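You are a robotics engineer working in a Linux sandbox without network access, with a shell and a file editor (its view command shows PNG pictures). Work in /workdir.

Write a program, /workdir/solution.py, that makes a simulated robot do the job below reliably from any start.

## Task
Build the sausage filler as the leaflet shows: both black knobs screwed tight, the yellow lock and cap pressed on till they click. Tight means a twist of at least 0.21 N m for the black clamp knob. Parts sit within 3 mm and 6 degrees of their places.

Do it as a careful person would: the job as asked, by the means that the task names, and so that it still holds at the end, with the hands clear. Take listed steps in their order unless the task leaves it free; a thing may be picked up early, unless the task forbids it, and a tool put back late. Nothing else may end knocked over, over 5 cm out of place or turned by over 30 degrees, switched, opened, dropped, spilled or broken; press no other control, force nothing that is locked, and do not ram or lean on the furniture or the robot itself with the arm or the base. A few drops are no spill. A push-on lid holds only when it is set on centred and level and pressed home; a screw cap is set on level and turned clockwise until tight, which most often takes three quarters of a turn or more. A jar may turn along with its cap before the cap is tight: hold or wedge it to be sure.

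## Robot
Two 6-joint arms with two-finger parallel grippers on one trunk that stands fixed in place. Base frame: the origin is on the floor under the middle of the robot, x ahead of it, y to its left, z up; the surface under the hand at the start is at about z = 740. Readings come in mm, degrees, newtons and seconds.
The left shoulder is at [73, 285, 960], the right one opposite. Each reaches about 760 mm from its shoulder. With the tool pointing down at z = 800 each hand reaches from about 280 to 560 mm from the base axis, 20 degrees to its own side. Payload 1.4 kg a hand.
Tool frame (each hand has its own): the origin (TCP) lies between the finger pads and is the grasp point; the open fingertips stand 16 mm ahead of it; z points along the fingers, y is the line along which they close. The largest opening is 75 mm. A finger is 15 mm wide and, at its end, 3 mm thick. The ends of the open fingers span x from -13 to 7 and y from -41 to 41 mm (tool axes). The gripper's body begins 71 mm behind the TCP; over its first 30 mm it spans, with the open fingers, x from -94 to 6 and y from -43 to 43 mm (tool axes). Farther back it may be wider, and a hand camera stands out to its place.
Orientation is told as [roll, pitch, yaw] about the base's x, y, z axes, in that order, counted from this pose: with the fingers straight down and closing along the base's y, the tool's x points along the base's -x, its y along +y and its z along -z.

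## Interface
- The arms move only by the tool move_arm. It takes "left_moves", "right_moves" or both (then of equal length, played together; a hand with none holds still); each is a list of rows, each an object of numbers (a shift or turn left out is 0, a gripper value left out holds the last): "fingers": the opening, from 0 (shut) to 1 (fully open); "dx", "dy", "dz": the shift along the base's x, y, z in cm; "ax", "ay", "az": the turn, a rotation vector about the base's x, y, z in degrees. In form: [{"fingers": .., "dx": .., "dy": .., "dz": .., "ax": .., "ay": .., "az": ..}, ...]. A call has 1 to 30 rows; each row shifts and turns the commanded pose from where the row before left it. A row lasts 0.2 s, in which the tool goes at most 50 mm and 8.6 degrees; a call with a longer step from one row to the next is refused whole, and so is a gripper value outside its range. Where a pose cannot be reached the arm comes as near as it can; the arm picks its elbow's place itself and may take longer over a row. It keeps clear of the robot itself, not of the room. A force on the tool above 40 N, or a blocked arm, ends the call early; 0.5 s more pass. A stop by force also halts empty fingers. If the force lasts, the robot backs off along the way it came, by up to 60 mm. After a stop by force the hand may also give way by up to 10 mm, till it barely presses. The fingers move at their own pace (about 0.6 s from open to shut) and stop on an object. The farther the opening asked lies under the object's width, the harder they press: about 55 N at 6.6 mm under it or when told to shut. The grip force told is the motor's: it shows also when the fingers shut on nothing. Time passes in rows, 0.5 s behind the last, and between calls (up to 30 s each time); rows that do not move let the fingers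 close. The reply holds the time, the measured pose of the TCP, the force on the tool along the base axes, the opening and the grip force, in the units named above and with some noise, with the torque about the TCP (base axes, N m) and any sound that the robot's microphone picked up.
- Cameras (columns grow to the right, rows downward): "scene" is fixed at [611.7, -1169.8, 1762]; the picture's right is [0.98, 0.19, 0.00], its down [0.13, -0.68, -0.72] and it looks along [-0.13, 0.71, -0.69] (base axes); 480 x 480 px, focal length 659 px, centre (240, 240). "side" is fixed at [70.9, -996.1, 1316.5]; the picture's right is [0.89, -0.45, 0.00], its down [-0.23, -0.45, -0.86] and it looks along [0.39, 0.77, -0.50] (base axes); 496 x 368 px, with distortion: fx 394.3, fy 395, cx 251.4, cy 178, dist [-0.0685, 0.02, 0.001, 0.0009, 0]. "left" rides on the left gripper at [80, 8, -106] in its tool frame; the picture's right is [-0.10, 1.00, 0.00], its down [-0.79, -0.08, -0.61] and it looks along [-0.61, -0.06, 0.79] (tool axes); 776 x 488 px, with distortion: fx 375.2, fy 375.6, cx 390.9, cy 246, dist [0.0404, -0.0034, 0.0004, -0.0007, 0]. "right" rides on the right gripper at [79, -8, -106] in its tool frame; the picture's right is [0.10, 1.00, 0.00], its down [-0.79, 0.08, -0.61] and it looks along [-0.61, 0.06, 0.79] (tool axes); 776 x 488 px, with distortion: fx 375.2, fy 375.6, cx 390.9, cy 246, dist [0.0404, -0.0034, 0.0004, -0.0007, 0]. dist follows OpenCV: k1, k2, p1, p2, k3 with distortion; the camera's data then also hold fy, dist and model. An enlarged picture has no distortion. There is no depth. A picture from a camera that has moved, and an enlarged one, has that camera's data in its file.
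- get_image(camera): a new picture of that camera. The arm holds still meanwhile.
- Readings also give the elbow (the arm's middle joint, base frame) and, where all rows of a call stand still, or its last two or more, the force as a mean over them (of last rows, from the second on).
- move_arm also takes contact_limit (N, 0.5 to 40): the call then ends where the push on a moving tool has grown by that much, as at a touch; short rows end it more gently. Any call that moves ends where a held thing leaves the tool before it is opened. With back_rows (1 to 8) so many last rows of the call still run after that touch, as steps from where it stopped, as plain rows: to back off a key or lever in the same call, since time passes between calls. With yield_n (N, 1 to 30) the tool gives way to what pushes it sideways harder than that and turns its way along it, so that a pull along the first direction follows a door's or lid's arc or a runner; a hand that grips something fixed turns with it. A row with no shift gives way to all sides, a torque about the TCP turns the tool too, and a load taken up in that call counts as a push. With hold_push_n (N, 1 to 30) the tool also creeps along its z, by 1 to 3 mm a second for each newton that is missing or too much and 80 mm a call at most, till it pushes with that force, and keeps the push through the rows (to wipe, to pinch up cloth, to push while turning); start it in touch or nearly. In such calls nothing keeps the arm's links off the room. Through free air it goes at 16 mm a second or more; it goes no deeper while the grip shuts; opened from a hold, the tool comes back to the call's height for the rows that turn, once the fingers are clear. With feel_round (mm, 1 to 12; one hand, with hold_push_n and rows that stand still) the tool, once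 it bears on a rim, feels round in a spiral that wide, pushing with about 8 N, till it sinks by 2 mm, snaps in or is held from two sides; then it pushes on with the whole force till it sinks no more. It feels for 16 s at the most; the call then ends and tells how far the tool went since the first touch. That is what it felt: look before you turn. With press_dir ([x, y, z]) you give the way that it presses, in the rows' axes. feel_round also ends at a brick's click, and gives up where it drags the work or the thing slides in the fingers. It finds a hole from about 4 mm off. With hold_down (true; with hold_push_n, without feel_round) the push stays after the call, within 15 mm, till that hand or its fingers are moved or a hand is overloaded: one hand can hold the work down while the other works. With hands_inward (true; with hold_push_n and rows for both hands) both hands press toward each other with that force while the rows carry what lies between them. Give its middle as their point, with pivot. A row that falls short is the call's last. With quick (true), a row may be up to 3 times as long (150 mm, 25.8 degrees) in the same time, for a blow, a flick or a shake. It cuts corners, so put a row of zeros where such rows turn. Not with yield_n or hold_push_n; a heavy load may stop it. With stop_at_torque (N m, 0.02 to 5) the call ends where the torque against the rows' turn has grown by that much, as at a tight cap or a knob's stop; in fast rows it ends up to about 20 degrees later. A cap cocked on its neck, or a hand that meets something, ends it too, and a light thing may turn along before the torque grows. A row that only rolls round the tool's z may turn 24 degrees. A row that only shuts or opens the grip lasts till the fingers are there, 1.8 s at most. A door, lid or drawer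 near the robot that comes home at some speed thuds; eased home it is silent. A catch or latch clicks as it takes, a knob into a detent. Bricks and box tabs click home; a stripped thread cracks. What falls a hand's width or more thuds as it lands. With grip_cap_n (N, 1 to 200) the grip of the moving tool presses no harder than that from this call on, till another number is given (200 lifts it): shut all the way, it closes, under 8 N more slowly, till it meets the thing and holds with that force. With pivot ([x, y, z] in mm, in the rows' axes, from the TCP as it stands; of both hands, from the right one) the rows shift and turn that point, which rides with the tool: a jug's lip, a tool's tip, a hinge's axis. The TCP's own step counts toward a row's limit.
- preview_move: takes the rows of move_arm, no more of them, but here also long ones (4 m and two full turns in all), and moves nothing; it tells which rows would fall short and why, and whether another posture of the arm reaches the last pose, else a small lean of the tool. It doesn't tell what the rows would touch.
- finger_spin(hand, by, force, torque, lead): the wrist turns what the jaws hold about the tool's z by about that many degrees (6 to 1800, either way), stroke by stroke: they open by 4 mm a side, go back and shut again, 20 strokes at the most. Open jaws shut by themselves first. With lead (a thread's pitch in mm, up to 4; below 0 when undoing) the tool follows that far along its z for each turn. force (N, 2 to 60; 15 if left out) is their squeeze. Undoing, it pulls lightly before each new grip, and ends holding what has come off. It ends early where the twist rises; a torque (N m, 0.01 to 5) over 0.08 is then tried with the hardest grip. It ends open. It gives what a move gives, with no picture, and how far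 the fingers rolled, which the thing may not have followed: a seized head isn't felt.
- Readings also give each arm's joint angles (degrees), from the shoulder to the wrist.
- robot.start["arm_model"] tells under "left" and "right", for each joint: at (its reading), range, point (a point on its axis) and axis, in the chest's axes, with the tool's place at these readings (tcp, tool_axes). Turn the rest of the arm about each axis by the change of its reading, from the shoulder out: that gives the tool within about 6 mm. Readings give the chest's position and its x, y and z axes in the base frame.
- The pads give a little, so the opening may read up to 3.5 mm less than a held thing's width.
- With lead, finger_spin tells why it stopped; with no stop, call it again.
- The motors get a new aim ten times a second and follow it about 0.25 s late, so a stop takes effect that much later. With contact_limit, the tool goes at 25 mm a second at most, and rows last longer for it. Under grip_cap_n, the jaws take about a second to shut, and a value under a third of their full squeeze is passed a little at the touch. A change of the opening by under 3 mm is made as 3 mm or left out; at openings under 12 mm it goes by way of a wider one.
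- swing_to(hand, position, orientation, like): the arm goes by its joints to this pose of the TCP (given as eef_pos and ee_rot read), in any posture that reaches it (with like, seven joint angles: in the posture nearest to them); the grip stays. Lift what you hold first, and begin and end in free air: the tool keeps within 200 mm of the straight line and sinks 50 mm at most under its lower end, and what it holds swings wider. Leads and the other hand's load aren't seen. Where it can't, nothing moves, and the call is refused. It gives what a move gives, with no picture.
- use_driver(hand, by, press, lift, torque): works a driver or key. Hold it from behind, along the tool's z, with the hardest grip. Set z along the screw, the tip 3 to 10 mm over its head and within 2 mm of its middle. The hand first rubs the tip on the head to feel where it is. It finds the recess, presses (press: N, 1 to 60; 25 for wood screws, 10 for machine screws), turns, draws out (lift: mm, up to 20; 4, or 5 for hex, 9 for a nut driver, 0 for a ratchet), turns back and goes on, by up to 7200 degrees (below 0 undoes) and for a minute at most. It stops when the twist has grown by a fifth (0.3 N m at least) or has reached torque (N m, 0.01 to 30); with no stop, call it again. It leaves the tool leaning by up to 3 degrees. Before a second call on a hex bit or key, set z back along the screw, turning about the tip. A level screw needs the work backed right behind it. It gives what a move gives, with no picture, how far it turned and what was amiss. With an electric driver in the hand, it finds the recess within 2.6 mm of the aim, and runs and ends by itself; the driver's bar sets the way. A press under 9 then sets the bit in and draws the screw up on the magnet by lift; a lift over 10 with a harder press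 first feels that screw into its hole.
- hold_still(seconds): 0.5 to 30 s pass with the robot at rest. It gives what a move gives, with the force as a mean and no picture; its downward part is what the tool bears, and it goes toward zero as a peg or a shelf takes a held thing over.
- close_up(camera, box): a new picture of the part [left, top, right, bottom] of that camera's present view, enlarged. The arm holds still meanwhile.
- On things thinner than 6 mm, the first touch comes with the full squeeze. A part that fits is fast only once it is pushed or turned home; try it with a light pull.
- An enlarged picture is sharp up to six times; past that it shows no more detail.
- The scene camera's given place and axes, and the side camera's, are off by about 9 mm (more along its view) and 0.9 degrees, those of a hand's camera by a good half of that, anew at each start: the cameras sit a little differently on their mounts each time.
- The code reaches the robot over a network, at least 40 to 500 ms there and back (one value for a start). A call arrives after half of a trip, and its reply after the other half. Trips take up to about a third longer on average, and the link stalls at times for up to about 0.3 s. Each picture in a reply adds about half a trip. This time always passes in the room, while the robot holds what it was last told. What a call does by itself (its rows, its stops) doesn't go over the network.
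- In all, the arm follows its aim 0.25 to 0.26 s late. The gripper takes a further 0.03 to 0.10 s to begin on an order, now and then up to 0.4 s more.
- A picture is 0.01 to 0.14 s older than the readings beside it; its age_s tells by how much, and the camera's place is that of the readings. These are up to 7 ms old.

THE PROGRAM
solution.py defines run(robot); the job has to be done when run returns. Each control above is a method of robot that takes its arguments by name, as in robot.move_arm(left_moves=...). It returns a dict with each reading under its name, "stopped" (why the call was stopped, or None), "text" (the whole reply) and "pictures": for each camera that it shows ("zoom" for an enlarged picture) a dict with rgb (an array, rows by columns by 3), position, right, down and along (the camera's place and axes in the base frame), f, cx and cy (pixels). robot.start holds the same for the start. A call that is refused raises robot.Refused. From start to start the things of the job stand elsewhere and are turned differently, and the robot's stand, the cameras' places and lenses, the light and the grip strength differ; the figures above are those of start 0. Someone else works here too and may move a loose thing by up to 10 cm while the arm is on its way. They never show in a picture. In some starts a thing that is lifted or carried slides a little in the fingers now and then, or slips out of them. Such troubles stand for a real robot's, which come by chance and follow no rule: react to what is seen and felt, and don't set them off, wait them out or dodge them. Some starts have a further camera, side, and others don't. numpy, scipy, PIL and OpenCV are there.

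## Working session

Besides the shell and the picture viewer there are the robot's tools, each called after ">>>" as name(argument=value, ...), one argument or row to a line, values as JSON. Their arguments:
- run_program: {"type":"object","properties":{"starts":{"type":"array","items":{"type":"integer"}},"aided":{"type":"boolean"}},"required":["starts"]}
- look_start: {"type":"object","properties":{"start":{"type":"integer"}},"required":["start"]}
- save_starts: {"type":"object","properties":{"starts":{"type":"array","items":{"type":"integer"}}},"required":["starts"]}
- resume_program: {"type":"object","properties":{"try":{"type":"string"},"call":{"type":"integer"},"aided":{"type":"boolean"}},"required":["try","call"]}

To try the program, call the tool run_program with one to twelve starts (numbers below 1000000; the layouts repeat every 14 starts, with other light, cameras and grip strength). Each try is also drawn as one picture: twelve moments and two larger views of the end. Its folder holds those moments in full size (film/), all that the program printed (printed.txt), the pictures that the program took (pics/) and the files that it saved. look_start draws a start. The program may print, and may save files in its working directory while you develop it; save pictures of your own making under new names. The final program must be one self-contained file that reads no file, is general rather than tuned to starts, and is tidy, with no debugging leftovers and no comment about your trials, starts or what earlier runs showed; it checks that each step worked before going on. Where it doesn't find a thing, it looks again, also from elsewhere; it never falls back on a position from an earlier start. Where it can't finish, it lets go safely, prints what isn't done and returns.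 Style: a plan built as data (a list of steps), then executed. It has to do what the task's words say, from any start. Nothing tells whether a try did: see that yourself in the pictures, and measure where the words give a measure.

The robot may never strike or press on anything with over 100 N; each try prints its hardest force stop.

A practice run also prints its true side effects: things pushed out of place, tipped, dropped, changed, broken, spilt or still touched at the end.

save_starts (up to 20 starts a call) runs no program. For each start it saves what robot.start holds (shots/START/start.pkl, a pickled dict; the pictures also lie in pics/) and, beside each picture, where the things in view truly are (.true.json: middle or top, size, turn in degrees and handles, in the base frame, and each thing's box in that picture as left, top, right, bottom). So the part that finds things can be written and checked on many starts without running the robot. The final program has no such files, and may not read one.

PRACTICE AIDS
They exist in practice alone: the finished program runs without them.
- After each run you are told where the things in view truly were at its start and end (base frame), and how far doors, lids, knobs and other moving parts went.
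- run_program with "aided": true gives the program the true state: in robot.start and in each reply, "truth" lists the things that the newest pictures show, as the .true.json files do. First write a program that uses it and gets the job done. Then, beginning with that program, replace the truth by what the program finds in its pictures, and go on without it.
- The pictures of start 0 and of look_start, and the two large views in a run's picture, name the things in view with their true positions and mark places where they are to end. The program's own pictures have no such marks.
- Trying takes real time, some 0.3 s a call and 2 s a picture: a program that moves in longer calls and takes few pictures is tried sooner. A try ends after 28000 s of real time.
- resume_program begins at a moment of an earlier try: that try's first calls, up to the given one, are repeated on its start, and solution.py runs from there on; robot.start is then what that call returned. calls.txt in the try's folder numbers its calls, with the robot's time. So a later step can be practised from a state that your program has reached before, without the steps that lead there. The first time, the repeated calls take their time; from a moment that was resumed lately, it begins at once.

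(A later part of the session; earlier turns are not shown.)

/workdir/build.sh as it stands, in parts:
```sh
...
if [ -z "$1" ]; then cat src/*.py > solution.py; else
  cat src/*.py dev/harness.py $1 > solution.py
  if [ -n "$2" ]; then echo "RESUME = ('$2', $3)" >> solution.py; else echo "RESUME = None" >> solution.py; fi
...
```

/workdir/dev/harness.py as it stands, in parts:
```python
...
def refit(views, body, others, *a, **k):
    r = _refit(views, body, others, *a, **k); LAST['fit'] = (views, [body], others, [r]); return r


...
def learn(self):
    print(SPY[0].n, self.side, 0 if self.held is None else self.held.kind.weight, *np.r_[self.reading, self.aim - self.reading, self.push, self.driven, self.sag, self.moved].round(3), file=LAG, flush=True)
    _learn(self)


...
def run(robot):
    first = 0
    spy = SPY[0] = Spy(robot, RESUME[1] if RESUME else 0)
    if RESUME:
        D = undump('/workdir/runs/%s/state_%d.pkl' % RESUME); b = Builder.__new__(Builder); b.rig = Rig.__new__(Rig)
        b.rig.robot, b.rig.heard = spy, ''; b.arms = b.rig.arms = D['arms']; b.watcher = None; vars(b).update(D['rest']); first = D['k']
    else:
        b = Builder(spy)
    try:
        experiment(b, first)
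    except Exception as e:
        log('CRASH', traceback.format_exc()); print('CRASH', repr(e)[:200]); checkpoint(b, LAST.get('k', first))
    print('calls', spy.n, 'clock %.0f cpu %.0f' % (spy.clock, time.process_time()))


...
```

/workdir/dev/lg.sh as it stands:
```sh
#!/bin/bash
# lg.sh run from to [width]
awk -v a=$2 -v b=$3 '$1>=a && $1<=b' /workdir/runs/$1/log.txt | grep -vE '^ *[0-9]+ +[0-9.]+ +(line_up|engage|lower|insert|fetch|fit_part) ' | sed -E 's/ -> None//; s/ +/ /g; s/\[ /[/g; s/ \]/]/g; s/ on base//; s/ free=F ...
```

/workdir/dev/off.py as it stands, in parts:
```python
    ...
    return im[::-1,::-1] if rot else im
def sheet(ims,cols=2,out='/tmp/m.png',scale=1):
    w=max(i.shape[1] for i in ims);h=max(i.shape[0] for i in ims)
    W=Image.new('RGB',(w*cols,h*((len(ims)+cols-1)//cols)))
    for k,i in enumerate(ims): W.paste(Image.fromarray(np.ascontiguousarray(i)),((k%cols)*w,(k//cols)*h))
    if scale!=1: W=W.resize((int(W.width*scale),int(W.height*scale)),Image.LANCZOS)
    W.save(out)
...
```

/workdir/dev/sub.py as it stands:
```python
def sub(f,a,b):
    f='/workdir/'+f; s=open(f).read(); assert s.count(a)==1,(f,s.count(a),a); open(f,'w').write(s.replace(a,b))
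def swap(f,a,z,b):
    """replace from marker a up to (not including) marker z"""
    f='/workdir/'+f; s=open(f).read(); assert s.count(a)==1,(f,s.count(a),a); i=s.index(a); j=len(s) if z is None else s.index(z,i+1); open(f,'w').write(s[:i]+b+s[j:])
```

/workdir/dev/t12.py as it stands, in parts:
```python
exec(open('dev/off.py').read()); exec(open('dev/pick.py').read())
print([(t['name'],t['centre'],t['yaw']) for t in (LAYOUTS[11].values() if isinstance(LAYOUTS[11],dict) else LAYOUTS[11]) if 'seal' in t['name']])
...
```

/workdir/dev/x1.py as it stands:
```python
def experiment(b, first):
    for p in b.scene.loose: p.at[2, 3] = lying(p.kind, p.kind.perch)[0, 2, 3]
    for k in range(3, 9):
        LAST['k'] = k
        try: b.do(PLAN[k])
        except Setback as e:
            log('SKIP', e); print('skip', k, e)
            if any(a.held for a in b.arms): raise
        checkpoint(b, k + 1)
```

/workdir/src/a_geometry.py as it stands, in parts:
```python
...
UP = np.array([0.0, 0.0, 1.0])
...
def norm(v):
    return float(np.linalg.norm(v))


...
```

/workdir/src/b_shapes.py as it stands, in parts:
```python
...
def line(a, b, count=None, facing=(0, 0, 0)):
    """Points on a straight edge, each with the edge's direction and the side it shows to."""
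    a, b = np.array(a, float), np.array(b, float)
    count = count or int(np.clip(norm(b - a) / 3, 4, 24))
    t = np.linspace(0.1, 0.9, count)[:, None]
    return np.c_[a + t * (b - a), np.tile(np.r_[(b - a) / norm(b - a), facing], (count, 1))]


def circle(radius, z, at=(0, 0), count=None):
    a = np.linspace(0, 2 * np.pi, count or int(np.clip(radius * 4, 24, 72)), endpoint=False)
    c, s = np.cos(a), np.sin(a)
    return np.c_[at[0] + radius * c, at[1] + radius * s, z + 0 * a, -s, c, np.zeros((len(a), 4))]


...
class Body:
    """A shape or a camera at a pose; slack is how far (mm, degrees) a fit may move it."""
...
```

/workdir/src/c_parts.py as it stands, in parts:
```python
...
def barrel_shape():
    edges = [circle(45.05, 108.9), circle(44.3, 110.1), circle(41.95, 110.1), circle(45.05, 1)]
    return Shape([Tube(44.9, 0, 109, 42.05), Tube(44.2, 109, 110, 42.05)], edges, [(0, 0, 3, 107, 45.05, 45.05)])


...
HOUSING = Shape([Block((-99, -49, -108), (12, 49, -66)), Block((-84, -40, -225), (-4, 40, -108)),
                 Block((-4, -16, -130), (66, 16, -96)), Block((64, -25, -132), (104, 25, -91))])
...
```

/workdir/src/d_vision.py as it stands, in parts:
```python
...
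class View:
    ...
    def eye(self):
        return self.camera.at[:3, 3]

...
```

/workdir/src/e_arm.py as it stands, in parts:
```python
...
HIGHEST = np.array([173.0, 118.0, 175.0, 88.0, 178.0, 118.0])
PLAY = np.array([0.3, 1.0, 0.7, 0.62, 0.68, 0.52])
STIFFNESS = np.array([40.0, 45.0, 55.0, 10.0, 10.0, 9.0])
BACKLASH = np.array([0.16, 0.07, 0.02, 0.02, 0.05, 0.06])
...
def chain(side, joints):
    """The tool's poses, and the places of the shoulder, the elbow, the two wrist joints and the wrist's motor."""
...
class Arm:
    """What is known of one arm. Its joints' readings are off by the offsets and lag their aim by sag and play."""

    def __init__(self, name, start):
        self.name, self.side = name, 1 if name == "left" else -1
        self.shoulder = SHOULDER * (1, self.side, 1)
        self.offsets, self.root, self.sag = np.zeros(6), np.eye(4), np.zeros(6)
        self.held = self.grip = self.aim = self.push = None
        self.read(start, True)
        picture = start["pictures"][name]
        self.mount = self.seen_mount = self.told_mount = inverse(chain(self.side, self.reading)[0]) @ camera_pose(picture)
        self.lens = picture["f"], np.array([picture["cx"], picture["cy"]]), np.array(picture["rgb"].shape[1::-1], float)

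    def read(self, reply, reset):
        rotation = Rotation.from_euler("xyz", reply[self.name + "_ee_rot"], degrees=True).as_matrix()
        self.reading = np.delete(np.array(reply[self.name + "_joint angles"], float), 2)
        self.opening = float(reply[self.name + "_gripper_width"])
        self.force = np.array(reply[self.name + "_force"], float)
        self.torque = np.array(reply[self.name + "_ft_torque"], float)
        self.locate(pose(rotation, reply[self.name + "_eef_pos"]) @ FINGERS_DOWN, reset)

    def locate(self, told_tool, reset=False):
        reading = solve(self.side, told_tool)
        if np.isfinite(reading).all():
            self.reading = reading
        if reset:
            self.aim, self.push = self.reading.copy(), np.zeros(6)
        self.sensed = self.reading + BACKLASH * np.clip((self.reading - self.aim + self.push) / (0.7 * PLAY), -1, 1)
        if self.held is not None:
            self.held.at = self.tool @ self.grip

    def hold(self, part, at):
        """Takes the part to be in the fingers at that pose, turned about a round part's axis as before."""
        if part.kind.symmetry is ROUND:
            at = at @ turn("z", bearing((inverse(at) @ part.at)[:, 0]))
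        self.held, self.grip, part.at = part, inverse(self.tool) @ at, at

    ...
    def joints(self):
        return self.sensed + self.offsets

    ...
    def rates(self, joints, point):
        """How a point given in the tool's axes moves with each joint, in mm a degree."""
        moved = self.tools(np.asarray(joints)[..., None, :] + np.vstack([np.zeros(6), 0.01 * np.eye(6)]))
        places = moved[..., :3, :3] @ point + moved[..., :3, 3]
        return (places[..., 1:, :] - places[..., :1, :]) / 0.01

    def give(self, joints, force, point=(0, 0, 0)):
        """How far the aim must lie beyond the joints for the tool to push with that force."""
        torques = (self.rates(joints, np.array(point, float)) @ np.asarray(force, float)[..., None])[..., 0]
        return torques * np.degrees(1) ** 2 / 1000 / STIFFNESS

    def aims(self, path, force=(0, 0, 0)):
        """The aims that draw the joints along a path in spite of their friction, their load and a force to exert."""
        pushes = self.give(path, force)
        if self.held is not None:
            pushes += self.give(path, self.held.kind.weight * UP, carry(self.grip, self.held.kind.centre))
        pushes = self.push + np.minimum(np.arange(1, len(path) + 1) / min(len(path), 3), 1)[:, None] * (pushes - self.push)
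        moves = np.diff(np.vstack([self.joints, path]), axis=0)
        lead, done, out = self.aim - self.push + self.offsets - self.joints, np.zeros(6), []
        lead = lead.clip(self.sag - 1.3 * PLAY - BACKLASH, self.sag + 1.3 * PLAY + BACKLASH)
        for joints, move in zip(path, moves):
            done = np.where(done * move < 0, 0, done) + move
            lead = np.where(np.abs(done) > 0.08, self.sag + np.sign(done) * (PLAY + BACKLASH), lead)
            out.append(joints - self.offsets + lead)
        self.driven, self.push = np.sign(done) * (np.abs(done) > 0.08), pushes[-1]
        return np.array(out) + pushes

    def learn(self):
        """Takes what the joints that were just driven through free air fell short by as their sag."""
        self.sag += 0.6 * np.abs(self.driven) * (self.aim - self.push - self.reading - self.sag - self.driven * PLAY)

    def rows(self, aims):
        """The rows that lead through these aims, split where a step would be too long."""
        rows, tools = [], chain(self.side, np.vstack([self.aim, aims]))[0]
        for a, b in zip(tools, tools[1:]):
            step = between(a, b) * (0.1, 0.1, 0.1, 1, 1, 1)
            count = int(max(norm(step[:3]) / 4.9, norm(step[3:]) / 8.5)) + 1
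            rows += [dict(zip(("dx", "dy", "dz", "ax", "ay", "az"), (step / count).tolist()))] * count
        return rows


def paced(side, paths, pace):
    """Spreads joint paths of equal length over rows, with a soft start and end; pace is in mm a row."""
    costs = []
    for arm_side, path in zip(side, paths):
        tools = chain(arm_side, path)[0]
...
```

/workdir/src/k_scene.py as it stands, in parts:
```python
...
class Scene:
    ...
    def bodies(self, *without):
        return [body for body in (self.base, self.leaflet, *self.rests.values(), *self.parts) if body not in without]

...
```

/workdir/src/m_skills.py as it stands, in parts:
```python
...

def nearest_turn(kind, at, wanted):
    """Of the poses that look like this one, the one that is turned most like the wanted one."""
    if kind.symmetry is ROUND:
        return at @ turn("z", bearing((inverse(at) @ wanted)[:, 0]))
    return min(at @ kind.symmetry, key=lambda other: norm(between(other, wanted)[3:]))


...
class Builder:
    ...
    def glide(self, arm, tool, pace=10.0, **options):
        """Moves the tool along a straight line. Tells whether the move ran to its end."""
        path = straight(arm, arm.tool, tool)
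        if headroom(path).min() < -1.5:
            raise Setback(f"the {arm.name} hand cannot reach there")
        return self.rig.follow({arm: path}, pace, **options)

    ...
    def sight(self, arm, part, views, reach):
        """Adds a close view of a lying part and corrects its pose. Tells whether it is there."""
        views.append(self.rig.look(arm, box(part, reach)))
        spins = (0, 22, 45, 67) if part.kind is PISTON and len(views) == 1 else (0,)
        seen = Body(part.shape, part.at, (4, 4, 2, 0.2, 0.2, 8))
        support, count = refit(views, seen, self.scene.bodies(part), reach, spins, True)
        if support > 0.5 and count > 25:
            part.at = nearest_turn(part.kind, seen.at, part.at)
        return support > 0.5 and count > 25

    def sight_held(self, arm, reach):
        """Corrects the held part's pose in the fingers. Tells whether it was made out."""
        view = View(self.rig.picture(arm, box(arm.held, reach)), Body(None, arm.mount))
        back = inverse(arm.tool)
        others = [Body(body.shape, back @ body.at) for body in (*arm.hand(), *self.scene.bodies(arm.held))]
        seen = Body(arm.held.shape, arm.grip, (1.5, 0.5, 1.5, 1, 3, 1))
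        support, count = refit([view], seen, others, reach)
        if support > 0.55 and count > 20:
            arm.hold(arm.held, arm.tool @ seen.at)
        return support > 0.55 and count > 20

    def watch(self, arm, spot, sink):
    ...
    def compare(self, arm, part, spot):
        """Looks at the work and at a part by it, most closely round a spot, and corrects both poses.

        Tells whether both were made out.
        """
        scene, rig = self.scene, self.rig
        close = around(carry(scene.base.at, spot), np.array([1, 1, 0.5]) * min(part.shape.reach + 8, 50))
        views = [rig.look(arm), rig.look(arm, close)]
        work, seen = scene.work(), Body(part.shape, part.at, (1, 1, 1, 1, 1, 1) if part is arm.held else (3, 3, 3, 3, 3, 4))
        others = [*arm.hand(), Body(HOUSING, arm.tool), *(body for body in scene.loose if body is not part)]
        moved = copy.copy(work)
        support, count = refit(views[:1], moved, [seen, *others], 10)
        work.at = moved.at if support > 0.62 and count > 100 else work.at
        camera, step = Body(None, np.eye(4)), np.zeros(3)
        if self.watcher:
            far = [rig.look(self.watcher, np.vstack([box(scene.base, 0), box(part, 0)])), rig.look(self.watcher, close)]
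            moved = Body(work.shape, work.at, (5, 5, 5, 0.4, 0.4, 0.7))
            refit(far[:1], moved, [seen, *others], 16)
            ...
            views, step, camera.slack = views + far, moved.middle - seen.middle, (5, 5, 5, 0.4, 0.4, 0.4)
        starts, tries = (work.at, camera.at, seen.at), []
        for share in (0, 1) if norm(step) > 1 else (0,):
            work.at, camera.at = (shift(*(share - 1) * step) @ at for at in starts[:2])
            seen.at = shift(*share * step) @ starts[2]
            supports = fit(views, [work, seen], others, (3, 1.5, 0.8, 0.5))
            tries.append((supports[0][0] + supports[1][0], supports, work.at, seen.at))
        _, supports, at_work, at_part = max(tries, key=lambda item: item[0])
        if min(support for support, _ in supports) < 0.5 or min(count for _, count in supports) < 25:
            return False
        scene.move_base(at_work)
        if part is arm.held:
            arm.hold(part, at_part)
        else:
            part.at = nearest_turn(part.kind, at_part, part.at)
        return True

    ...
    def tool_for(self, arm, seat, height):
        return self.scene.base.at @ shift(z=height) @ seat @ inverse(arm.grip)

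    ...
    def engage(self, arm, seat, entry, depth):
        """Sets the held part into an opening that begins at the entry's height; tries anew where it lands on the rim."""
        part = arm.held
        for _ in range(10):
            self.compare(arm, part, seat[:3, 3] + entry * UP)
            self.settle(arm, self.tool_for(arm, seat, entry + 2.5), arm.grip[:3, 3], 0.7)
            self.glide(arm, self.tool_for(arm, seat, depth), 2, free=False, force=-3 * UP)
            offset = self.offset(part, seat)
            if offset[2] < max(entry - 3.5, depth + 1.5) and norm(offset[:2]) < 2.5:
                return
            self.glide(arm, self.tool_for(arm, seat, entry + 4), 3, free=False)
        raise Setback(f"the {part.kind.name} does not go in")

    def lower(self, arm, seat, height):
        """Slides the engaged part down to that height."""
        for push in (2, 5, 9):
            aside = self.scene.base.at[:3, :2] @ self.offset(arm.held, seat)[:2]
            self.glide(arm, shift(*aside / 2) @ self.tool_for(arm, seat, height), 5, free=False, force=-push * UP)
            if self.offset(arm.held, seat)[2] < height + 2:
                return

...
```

```bash
cd /workdir && dev/lg.sh 023_start11 100 165 210
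```

```text
 100 250.8 sight_held right 6 -> True sup 0.92/167 open 46 err [1.7 1.9 2.4] est [-351.8 5.8 45.5] true [-347.9 3.1 42] tilt 0.5/1 yaw 89.8/-54.0
 100 250.8 =take -> True opening 46.0
 102 262.5 drive right [9.7 18 121.8 15.4 86.7 -6.7] -> True q [10 18 122 16 86 -7] F [-1 0 3]
 103 262.5 sight_held right 8 -> True sup 0.89/168 open 46 err [3.2 -1.7 -0.2] est [-0.5 -6 78.2] true [-0.1 -9 77] tilt 1.4/2 yaw 17.3/-127.0
 104 269.9 drive left [45 34.2 77.4 34.7 68.7 -29] -> True q [45 34 78 35 69 -29] F [-6 6 -1]
 108 269.9 compare right blue ring [0 0 67.1] -> True sup 0.81/527 0.85/274 true [-0.1 -9 77] relerr [0.8 0 -0.5] base [0.2 -2.1 -1.4 0.2] tilt 1.7/2 yaw 105.1/-39
 109 276 glide right [417.9 -234.4 825] 4 -> True miss [0.3 0.6 1.4 0.1 -0.1 0] F [-0 1 2]
 113 276 compare right blue ring [0 0 67.1] -> True sup 0.82/525 0.86/308 true [0.1 -1 73] relerr [0.1 0.5 -0.5] base [0.4 -2.6 -1.4 0.2] tilt 0.2/0 yaw 104.9/-39
 113 276 settle right [418.2 -235 822.5] [5.2 0.1 13.4] 0.70 miss [0.5 0.2 -1 0.2 -0.1 0.1] F [-0 1 2]
 114 282.3 glide right [418.2 -235 813.5] 2 force=[-0 -0 -3] -> True miss [1.2 -0.3 0.4 0.1 -0.2 0.2] F [-1 1 10]
 114 282.3 =engage offset [-0.4 -1.2 5.1 -0.2 -0.1 -0.2]
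 115 284 glide right [417.5 -234.9 813.5] 5 force=[-0 -0 -2] -> True miss [0.4 0 0.2 -0 -0.1 0.1] F [-2 1 8]
 115 284 =lower offset [-0.2 -1 5.3 -0.1 0 -0.1]
 119 284 compare right blue ring [0 0 55.1] -> True sup 0.83/578 0.87/216 true [-0.9 -1 63] relerr [1.7 0.6 -1] base [0.4 -2.6 -1.3 0.3] tilt 0.8/1 yaw 104.7/-39
 120 289.1 glide right [417.1 -234.8 813.2] -> True miss [-0.2 0 -0.3 -0 0.1 0] F [-1 1 5]
 122 293.3 let_go right  30 
 126 293.3 compare right blue ring [0 0 59] -> True sup 0.82/651 0.95/164 true [-0.8 0 57] relerr [2.6 0.1 -1.4] base [0.2 -0.9 -0.2 0.3] tilt 0.3/0 yaw 105.0/-39
 126 293.3 #### checkpoint before step 4 cpu 11
 126 293.3 do fit_part barrel
 126 293.3 take barrel Move(right tilt 39->41 cost 4.0)
 128 304.1 drive left [-40.3 -0.6 100.6 79.9 90 -25.3] -> True q [-40 -0 100 80 90 -25] F [4 3 2]
 129 310 drive right [30 64 34.7 48.7 111.5 30.8] -> True q [30 63 36 48 111 31] F [-12 -8 -2]
 130 310 sight right barrel  16 -> False sup 0.44/216 err [-1.5 1.3 -0] est [-234.1 196 55.4] true [-233.1 196.3 55] tilt 2.0/0 yaw -6.8/-25.0
 130 310 SKIP the barrel is not where it was
 130 310 #### checkpoint before step 5 cpu 12
 130 310 do fit_part piston
 130 310 take piston Move(right tilt 27->26 cost 1.9)
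 132 317.1 drive right [30.8 32.1 81.8 40.5 93 7.4] -> True q [31 33 81 41 93 8] F [9 4 -0]
 133 317.1 sight right piston  16 -> True sup 0.65/144 err [3.5 -0.1 0.7] est [-173.5 53.4 90] true [-173.2 49.1 89] tilt 0.7/0 yaw 7.5/9.0
 134 320.8 glide right [461.2 -59.1 887.5] -> True miss [-2.5 0.4 -4.8 -0.2 0.6 0.1] F [1 -0 4]
 135 320.8 sight right piston  5 -> True sup 0.61/295 err [3.2 -0.4 1] est [-173.2 53.1 90.4] true [-173.2 49.1 89] tilt 0.9/0 yaw 7.8/9.0
 136 323.5 settle right [460.7 -59.5 887.8] [0 0 0] 2.00 2 miss [0.7 -1.7 -0.5 -0.4 -0.2 -0.1] F [0 0 3]
 137 326 glide right [460.7 -59.5 871.8] 6 -> True miss [0.4 -0.1 -1 0 0.1 -0.2] F [0 0 3]
 137 326 settle right [460.7 -59.5 871.8] [0 0 0] 2.20 3 miss [0.4 -0.1 -1 0 0.1 -0.2] F [0 0 3]
 140 330.5 sight_held right 6 -> True sup 0.66/138 open 12.9 err [3 -1.1 3.4] est [-170.6 50.7 126.7] true [-171.3 47 123] tilt 0.8/1 yaw 7.9/9.0
 140 330.5 =take -> True opening 12.9
 141 335.5 drive right [10 9 81.1 64.2 86.8 -6.5] -> True q [10 9 82 64 87 -6] F [-1 2 -8]
 142 335.5 sight_held right 8 -> True sup 0.62/140 open 12.9 err [2.5 -2 1.9] est [-0.5 -1.7 271] true [-2 -3.9 269] tilt 0.6/0 yaw 2.3/3.0
 143 343.1 drive left [55.8 24.9 70.7 44.1 89.6 -13.1] -> True q [56 25 72 44 89 -13] F [-6 8 -4]
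 147 343.1 compare right piston [-0 0 169.1] -> True sup 0.76/565 0.73/282 true [-1.9 -2.9 270] relerr [-0.2 -0 0.9] base [2 -2.7 1.4 0.4] tilt 0.2/0 yaw 89.9/91
 148 348.9 glide right [417.2 -235.5 1043.9] 4 -> True miss [0.2 0.1 -3.5 -0 0.2 0.1] F [6 3 1]
 152 348.9 compare right piston [-0 0 169.1] -> True sup 0.76/547 0.69/285 true [0.2 -0 266] relerr [-0.4 -0.2 0.8] base [2.4 -3 1.3 0.4] tilt 0.2/0 yaw 89.8/91
 158 362.4 settle right [417.5 -235.7 1041.4] [54.5 -0.1 116.4] 0.70 miss [-0.9 -0.4 2 -0.5 0.2 -0.3] F [4 2 -1]
 159 365.3 glide right [417.5 -235.7 1031.9] 2 force=[-0 -0 -3] -> True miss [6.6 2.2 8.9 0.7 -2.2 0.2] F [2 -1 -0]
 160 368.8 glide right [417.5 -235.7 1042.9] 3 -> True miss [1.1 -0.7 2.3 -0.1 -0.2 -0.1] F [-7 -1 -8]
 164 368.8 compare right piston [-0 0 169.1] -> True sup 0.76/520 0.71/283 true [0.2 -0 259] relerr [-0.6 -0.5 0.7] base [2 -2.5 1.9 0.3] tilt 0.2/0 yaw 90.1/91
```

```bash
cd /workdir && export OMP_NUM_THREADS=1 OPENBLAS_NUM_THREADS=1 && wc -l runs/*/lag.txt && cat > dev/t13.py <<'E'
exec(open('dev/off.py').read())
import matplotlib; matplotlib.use('Agg'); import matplotlib.pyplot as plt
R=[]
for f in sorted(glob.glob('runs/*/lag.txt')):
    d=np.loadtxt(f,ndmin=2)
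    if len(d) and d.shape[1]==39: R.append(np.c_[d,np.full(len(d),int(f.split('start')[1].split('/')[0]))])
R=np.vstack(R); print(R.shape)
side,w=R[:,1],R[:,2]; q,lag,push,drv,sag,mov=[R[:,3+6*k:9+6*k] for k in range(6)]; st=R[:,-1]
class A: pass
def levers(s,q):
    # vertical rate of a point (mm/deg) for wrist mass and hand
    out=[]
    Q=q[None]+np.vstack([np.zeros(6),0.01*np.eye(6)]); T,P=chain(s,Q)
    hand=T[:,:3,:3]@np.array([-44,0,-110.])+T[:,:3,3]
    z=0.5*P[:,1,2]+0.9*P[:,2,2]+0.35*P[:,3,2]+1.0*hand[:,2]
    return (z[1:]-z[0])/0.01*57.3/1000*9.81
G=np.array([levers(s,x) for s,x in zip(side,q)])
fig,ax=plt.subplots(2,3,figsize=(16,9))
for j,a in enumerate(ax.ravel()):
    m=np.abs(drv[:,j])>0; big=np.abs(mov[:,j])>1.5
    x=G[:,j] if j not in (0,) else q[:,0]
    for s,mk in ((1,'x'),(-1,'o')):
        k=m&(side==s); a.scatter(x[k],(lag-push)[k,j],c=np.where(drv[k,j]>0,np.where(big[k],'r','orange'),np.where(big[k],'b','c')),s=14,marker=mk)
    a.set_title('J%d'%(j+1)); a.grid()
plt.tight_layout(); plt.savefig('/tmp/m.png',dpi=90)
E
python3 dev/t13.py
```

```text
   50 runs/020_start11/lag.txt
    4 runs/021_start11/lag.txt
    8 runs/022_start11/lag.txt
   48 runs/023_start11/lag.txt
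  110 totalTraceback (most recent call last):
  File "/workdir/dev/t13.py", line 2, in <module>
    import matplotlib; matplotlib.use('Agg'); import matplotlib.pyplot as plt
    ^^^^^^^^^^^^^^^^^
ModuleNotFoundError: No module named 'matplotlib'
```

View /tmp/m.png

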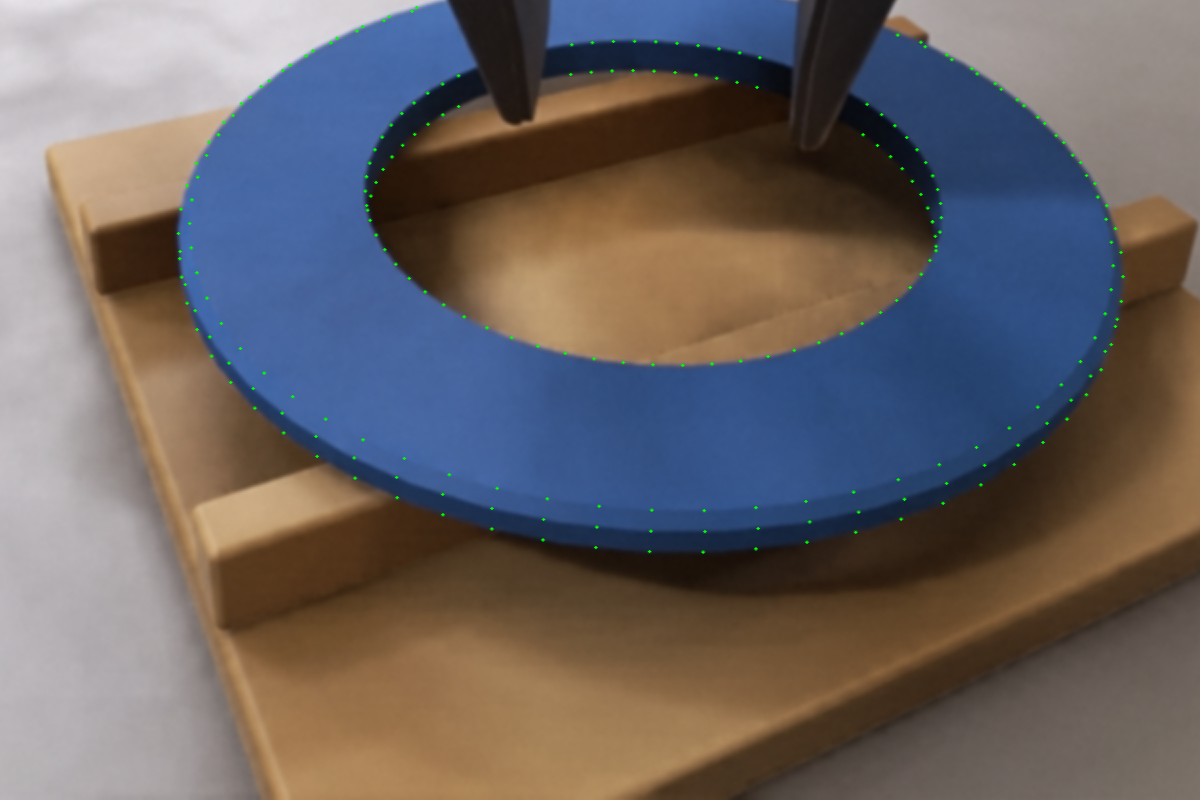

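```bash
cd /workdir && export OMP_NUM_THREADS=1 OPENBLAS_NUM_THREADS=1 && cat >> dev/off.py <<'E'
def scatter(x,y,cols,title='',size=(420,330)):
    W,H=size; im=np.full((H,W,3),255,np.uint8); x=np.asarray(x,float); y=np.asarray(y,float)
    def ticks(v):
        lo,hi=v.min(),v.max(); hi=max(hi,lo+1e-3); s=10**np.floor(np.log10((hi-lo)/4)); s*=[k for k in (1,2,5,10) if (hi-lo)/(s*k)<=8][0]
        return np.floor(lo/s)*s,np.ceil(hi/s)*s,s
    x0,x1,xs=ticks(x); y0,y1,ys=ticks(y); X=lambda v:int(40+(v-x0)/(x1-x0)*(W-50)); Y=lambda v:int(H-22-(v-y0)/(y1-y0)*(H-40))
    for v in np.arange(x0,x1+xs/2,xs): cv2.line(im,(X(v),Y(y0)),(X(v),Y(y1)),(220,220,220)); cv2.putText(im,'%g'%round(v,3),(X(v)-10,H-6),0,.38,(0,0,0))
    for v in np.arange(y0,y1+ys/2,ys): cv2.line(im,(X(x0),Y(v)),(X(x1),Y(v)),(220,220,220)); cv2.putText(im,'%g'%round(v,3),(2,Y(v)+4),0,.38,(0,0,0))
    C=[(220,0,0),(255,160,0),(0,0,220),(0,190,220),(0,150,0),(150,0,150),(0,0,0),(130,130,130),(120,70,0),(255,0,255)]
    for a,b,c in zip(x,y,cols): cv2.circle(im,(X(a),Y(b)),2,C[int(c)%10],-1)
    cv2.putText(im,title,(45,13),0,.45,(0,0,0)); return im
E
cat > dev/t13.py <<'E'
exec(open('dev/off.py').read())
R=[]
for f in sorted(glob.glob(sys.argv[1]+'/lag.txt')):
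    if os.path.getsize(f)==0: continue
    d=np.loadtxt(f,ndmin=2)
    if len(d) and d.shape[1]==39: R.append(np.c_[d,np.full(len(d),int(f.split('start')[1].split('/')[0]))])
R=np.vstack(R); print(R.shape)
side,w=R[:,1],R[:,2]; q,lag,push,drv,sag,mov=[R[:,3+6*k:9+6*k] for k in range(6)]; st=R[:,-1]
def levers(s,q):
    Q=q[None]+np.vstack([np.zeros(6),0.01*np.eye(6)]); T,P=chain(s,Q)
    hand=T[:,:3,:3]@np.array([-44,0,-110.])+T[:,:3,3]
    z=0.9*P[:,1,2]+0.9*P[:,2,2]+0.35*P[:,3,2]+1.0*hand[:,2]
    return -(z[1:]-z[0])/0.01*57.3/1000*9.81
G=np.array([levers(s,x) for s,x in zip(side,q)])
ims=[]
for j in range(6):
    m=(np.abs(drv[:,j])>0)&(side==int(sys.argv[2])); big=np.abs(mov[:,j])>(1.5); x=G[:,j] if j not in (0,) else G[:,1]
    ims.append(scatter(x[m],(lag-push)[m,j],(2*(drv[:,j]<0)+~big)[m],'J%d'%(j+1)))
sheet(ims,3)
E
python3 dev/t13.py 'runs/02*_start11' -1
```

```text
(110, 40)
```

View /tmp/m.png

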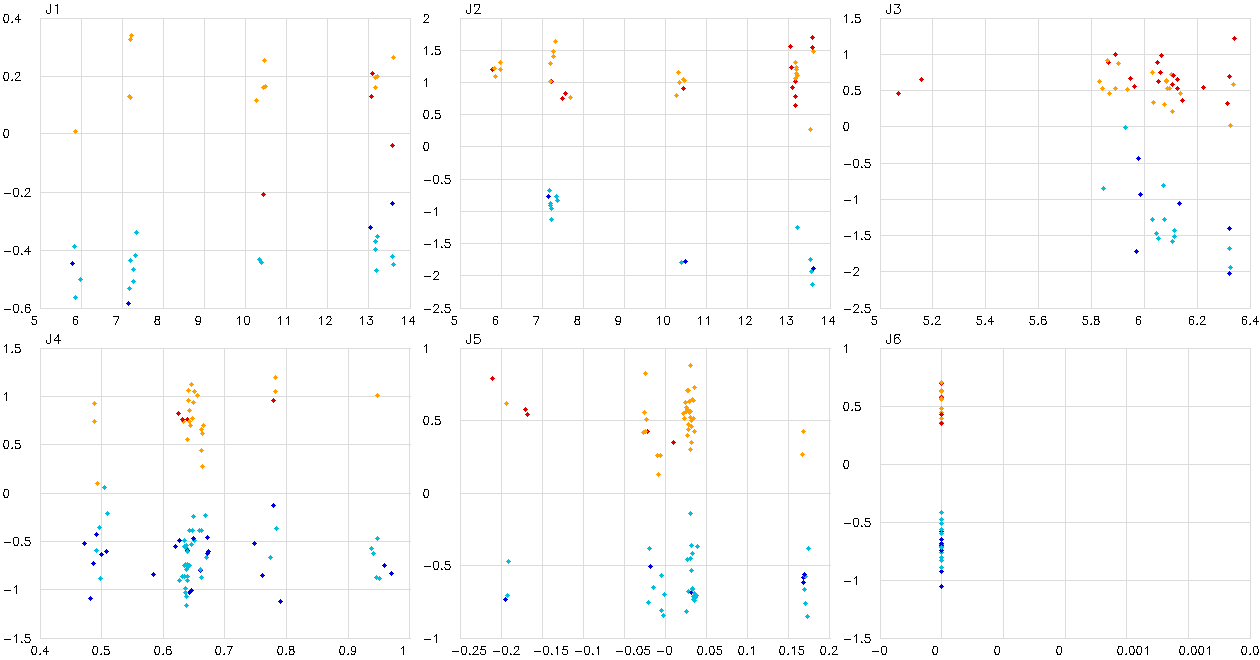

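```bash
cd /workdir && python3 - <<'E'
from PIL import Image
a=Image.open('runs/023_start11/ov/0130_sight.jpg'); b=Image.open('runs/023_start11/ov/0126_cmp.jpg').resize((1164,732))
W=Image.new('RGB',(1164,732+488)); W.paste(b,(0,0)); W.paste(a,(0,732)); W.save('/tmp/m.png')
E
```

```text
(no output)
```

View /tmp/m.png

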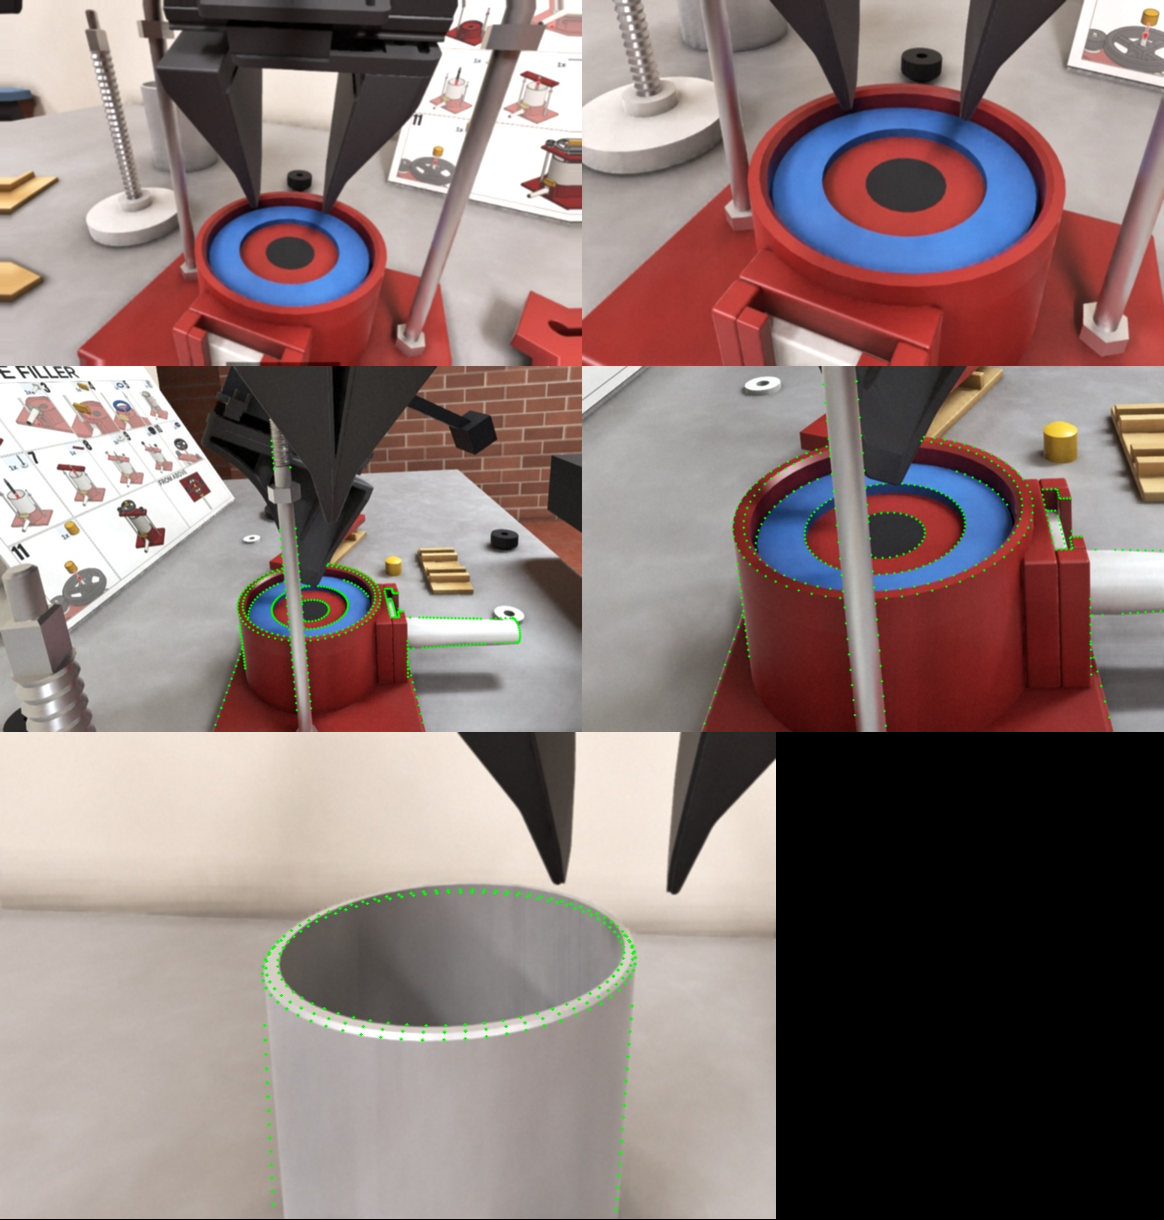

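```bash
cd /workdir && python3 - <<'E'
exec(open('dev/sub.py').read())
sub('src/e_arm.py','''PLAY = np.array([0.3, 1.0, 0.7, 0.62, 0.68, 0.52])
''','''PLAY = np.array([0.3, 0.5, 0.5, 0.5, 0.58, 0.58])
NUDGES = np.vstack([np.zeros(6), 0.01 * np.eye(6)])
''')
sub('src/e_arm.py','''are off by the offsets and lag their aim by sag and play."""''','''are off by the offsets and lag behind their aim."""''')
sub('src/e_arm.py','''        self.offsets, self.root, self.sag = np.zeros(6), np.eye(4), np.zeros(6)
''','''        self.offsets, self.root = np.zeros(6), np.eye(4)
        self.lag = np.c_[PLAY, np.tile((0.055, -0.02, 0), (6, 1))]
        self.doubt = np.tile(np.diag([0.15, 0.025, 0.025, 0.15]) ** 2, (6, 1, 1))
''')
sub('src/e_arm.py','''np.asarray(joints)[..., None, :] + np.vstack([np.zeros(6), 0.01 * np.eye(6)]))''','''joints[..., None, :] + NUDGES)''')
swap('src/e_arm.py','''        moves = np.diff(np.vstack([self.joints, path]), axis=0)''','''    def rows(self''','''        moves = np.diff(np.vstack([self.joints, path]), axis=0)
        down, up = ((self.lag_terms(path, way) * self.lag).sum(-1) + way * BACKLASH for way in (-1, 1))
        lead = (self.aim - self.push + self.offsets - self.joints).clip(down[0] - 0.2, up[0] + 0.2)
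        done, out = np.zeros(6), []
        for k, move in enumerate(moves):
            done = np.where(done * move < 0, 0, done) + move
            lead = np.where(done > 0.08, up[k], np.where(done < -0.08, down[k], lead))
            out.append(path[k] - self.offsets + lead)
        self.driven, self.push = np.sign(done) * (np.abs(done) > 0.08), pushes[-1]
        return np.array(out) + pushes

    def lag_terms(self, joints, way):
        """What a joint's lag is made of when it is driven that way: friction, friction under load, sag and bias."""
        tools, places = chain(self.side, joints[..., None, :] + NUDGES)
        energy = places[..., 2] @ (0, 9, 9, 3.5, 0) + 10 * (tools[..., 2, :] @ (-44, 0, -110, 1))
        load = (energy[..., :1] - energy[..., 1:]) / 0.01 * np.degrees(1) ** 2 / 1000 / STIFFNESS
        return np.stack(np.broadcast_arrays(way, way * np.abs(load), load, 1), -1)

    def learn(self):
        """Learns from what the joints that were just driven through free air fell short by."""
        terms, short = self.lag_terms(self.joints, self.driven), self.aim - self.push - self.reading
        for k in np.flatnonzero(self.driven):
            spread = self.doubt[k] @ terms[k]
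            gain = spread / (terms[k] @ spread + 0.2 ** 2)
            self.lag[k] += gain * np.clip(short[k] - terms[k] @ self.lag[k], -0.6, 0.6)
            self.doubt[k] += np.diag([0.05, 0, 0, 0.06]) ** 2 - np.outer(gain, spread)

''')
sub('src/e_arm.py','/ (0.7 * PLAY), -1, 1)','/ (0.8 * PLAY), -1, 1)')
sub('dev/harness.py','self.driven, self.sag, self.moved','self.driven, (self.lag_terms(self.joints, self.driven) * self.lag).sum(-1), self.moved')
sub('dev/harness.py',"""vars(b).update(D['rest']); first = D['k']
""","""vars(b).update(D['rest']); first = D['k']
        for a in b.arms:
            if not hasattr(a, 'lag'): a.lag, a.doubt = np.c_[PLAY, np.tile((0.055, -0.02, 0), (6, 1))], np.tile(np.diag([0.15, 0.025, 0.025, 0.15]) ** 2, (6, 1, 1))
""")
sub('src/m_skills.py','[*arm.hand(), Body(HOUSING, arm.tool), *(body','[*arm.hand(), *(body')
sub('src/c_parts.py','edges = [circle(45.05, 108.9), circle(44.3, 110.1), circle(41.95, 110.1), circle(45.05, 1)]','edges = [circle(45.05, 108.9, count=30), circle(41.95, 110.1), circle(45.05, 1)]')
sub('src/m_skills.py','''(4, 4, 2, 0.2, 0.2, 8))
        support, count = refit(views, seen, self.scene.bodies(part), reach, spins, True)
        if support > 0.5 and count > 25:
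            part.at = nearest_turn(part.kind, seen.at, part.at)
        return support > 0.5 and count > 25
''','''(4, 4, 2, 0.06, 0.06, 8))
        found = borne_out(*refit(views, seen, self.scene.bodies(part), reach, spins, True))
        if found:
            part.at = nearest_turn(part.kind, seen.at, part.at)
        return found
''')
sub('src/m_skills.py','''        support, count = refit([view], seen, others, reach)
        if support > 0.55 and count > 20:
            arm.hold(arm.held, arm.tool @ seen.at)
        return support > 0.55 and count > 20
''','''        found = borne_out(*refit([view], seen, others, reach))
        if found:
            arm.hold(arm.held, arm.tool @ seen.at)
        return found
''')
sub('src/m_skills.py','''        if min(support for support, _ in supports) < 0.5 or min(count for _, count in supports) < 25:
''','''        if not all(borne_out(*support) for support in supports):
''')
sub('src/m_skills.py','''def nearest_turn(''','''def borne_out(support, count):
    """Whether so much support of so many edges is more than chance would give."""
    return support > 0.33 + 12 / (count + 18)


def nearest_turn(''')
sub('src/m_skills.py','''            self.glide(arm, self.tool_for(arm, seat, depth), 2, free=False, force=-3 * UP)
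            offset = self.offset(part, seat)
            if offset[2] < max(entry - 3.5, depth + 1.5) and norm(offset[:2]) < 2.5:
                return
''','''            for push in (0, 3.5):
                self.glide(arm, self.tool_for(arm, seat, depth), 2, free=False, force=-push * UP)
                offset = self.offset(part, seat)
                if offset[2] < max(entry - 3.5, depth + 1.5) and norm(offset[:2]) < 3:
                    return
''')
sub('src/m_skills.py','for push in (2, 5, 9):','for push in (0, 3, 6, 9):')
E
sed -i 's/for k in range(3, 9)/for k in range(first, 9)/' dev/x1.py; ./build.sh dev/x1.py 023_start11 126; sed -n '126p;216p' runs/023_start11/calls.txt; wc -l runs/023_start11/calls.txt
```

```text
2324 solution.py
126 295.6 s close_up
216 462.0 s move_arm
240 runs/023_start11/calls.txt
```

>>> resume_program(
  try="023_start11",
  call=126,
  aided=true,
)

```text
start 11: the program ran to its end; ended at 861 s after 284 calls; force stops 0; side effects: none; picture: runs/024_start11/film.png
truly, at the start (base frame, mm): sausage filler base middle [414.0, -232.0, 841.0], turned -88.0 degrees; filling nozzle middle [267.0, -185.0, 753.0], turned 42.0 degrees; blue sealing ring middle [415.0, 120.0, 756.0], turned -56.0 degrees; filler barrel middle [607.0, 8.0, 795.0], turned -25.0 degrees; piston middle [462.0, -57.0, 829.0], turned 9.0 degrees; red bridge middle [426.0, -445.0, 761.0], turned -114.0 degrees; nylon washer middle [534.0, -494.0, 742.0], turned 170.0 degrees; nylon washer middle [251.0, -303.0, 742.0], turned -11.0 degrees; hand wheel middle [494.0, -610.0, 747.0], turned -102.0 degrees; yellow nozzle lock middle [219.0, 112.0, 746.0], turned -56.0 degrees; black clamp knob middle [201.0, -453.0, 748.0],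 turned -109.0 degrees; black clamp knob middle [600.0, -172.0, 748.0], turned -68.0 degrees; yellow spindle cap middle [344.0, -391.0, 748.0], turned 19.0 degrees; washer rest middle [290.0, -390.0, 747.0], turned -90.0 degrees; nozzle rest middle [330.0, -30.0, 748.0], turned -90.0 degrees; lock rest middle [290.0, 60.0, 746.0], turned -90.0 degrees
truly, at the end (base frame, mm): sausage filler base middle [399.0, -275.0, 841.0], turned -52.0 degrees; filling nozzle middle [322.0, -334.0, 773.0], turned -52.0 degrees; blue sealing ring middle [402.0, -271.0, 797.0], turned -91.0 degrees; filler barrel middle [607.0, 8.0, 795.0], turned -25.0 degrees; piston middle [407.0, -270.0, 890.0], turned 39.0 degrees; red bridge middle [409.0, -268.0, 935.0], turned 122.0 degrees; nylon washer middle [445.0, -173.0, 742.0], turned 24.0 degrees; nylon washer middle [251.0, -303.0, 742.0], turned -11.0 degrees; hand wheel middle [494.0, -610.0, 747.0], turned -102.0 degrees; yellow nozzle lock middle [219.0, 112.0, 746.0], turned -56.0 degrees; black clamp knob middle [201.0, -453.0, 748.0], turned -109.0 degrees; black clamp knob middle [600.0, -172.0, 748.0], turned -68.0 degrees; yellow spindle cap middle [344.0, -391.0, 748.0], turned 19.0 degrees; nozzle rest middle [330.0, -30.0, 748.0], turned -90.0 degrees; lock rest middle [290.0, 60.0, 746.0], turned -90.0 degrees; washer rest middle [290.0, -390.0, 747.0], turned -90.0 degrees
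skip 4 the barrel is not where it was
skip 7 the right hand was stopped on its way
calls 410 clock 858 cpu 42
```

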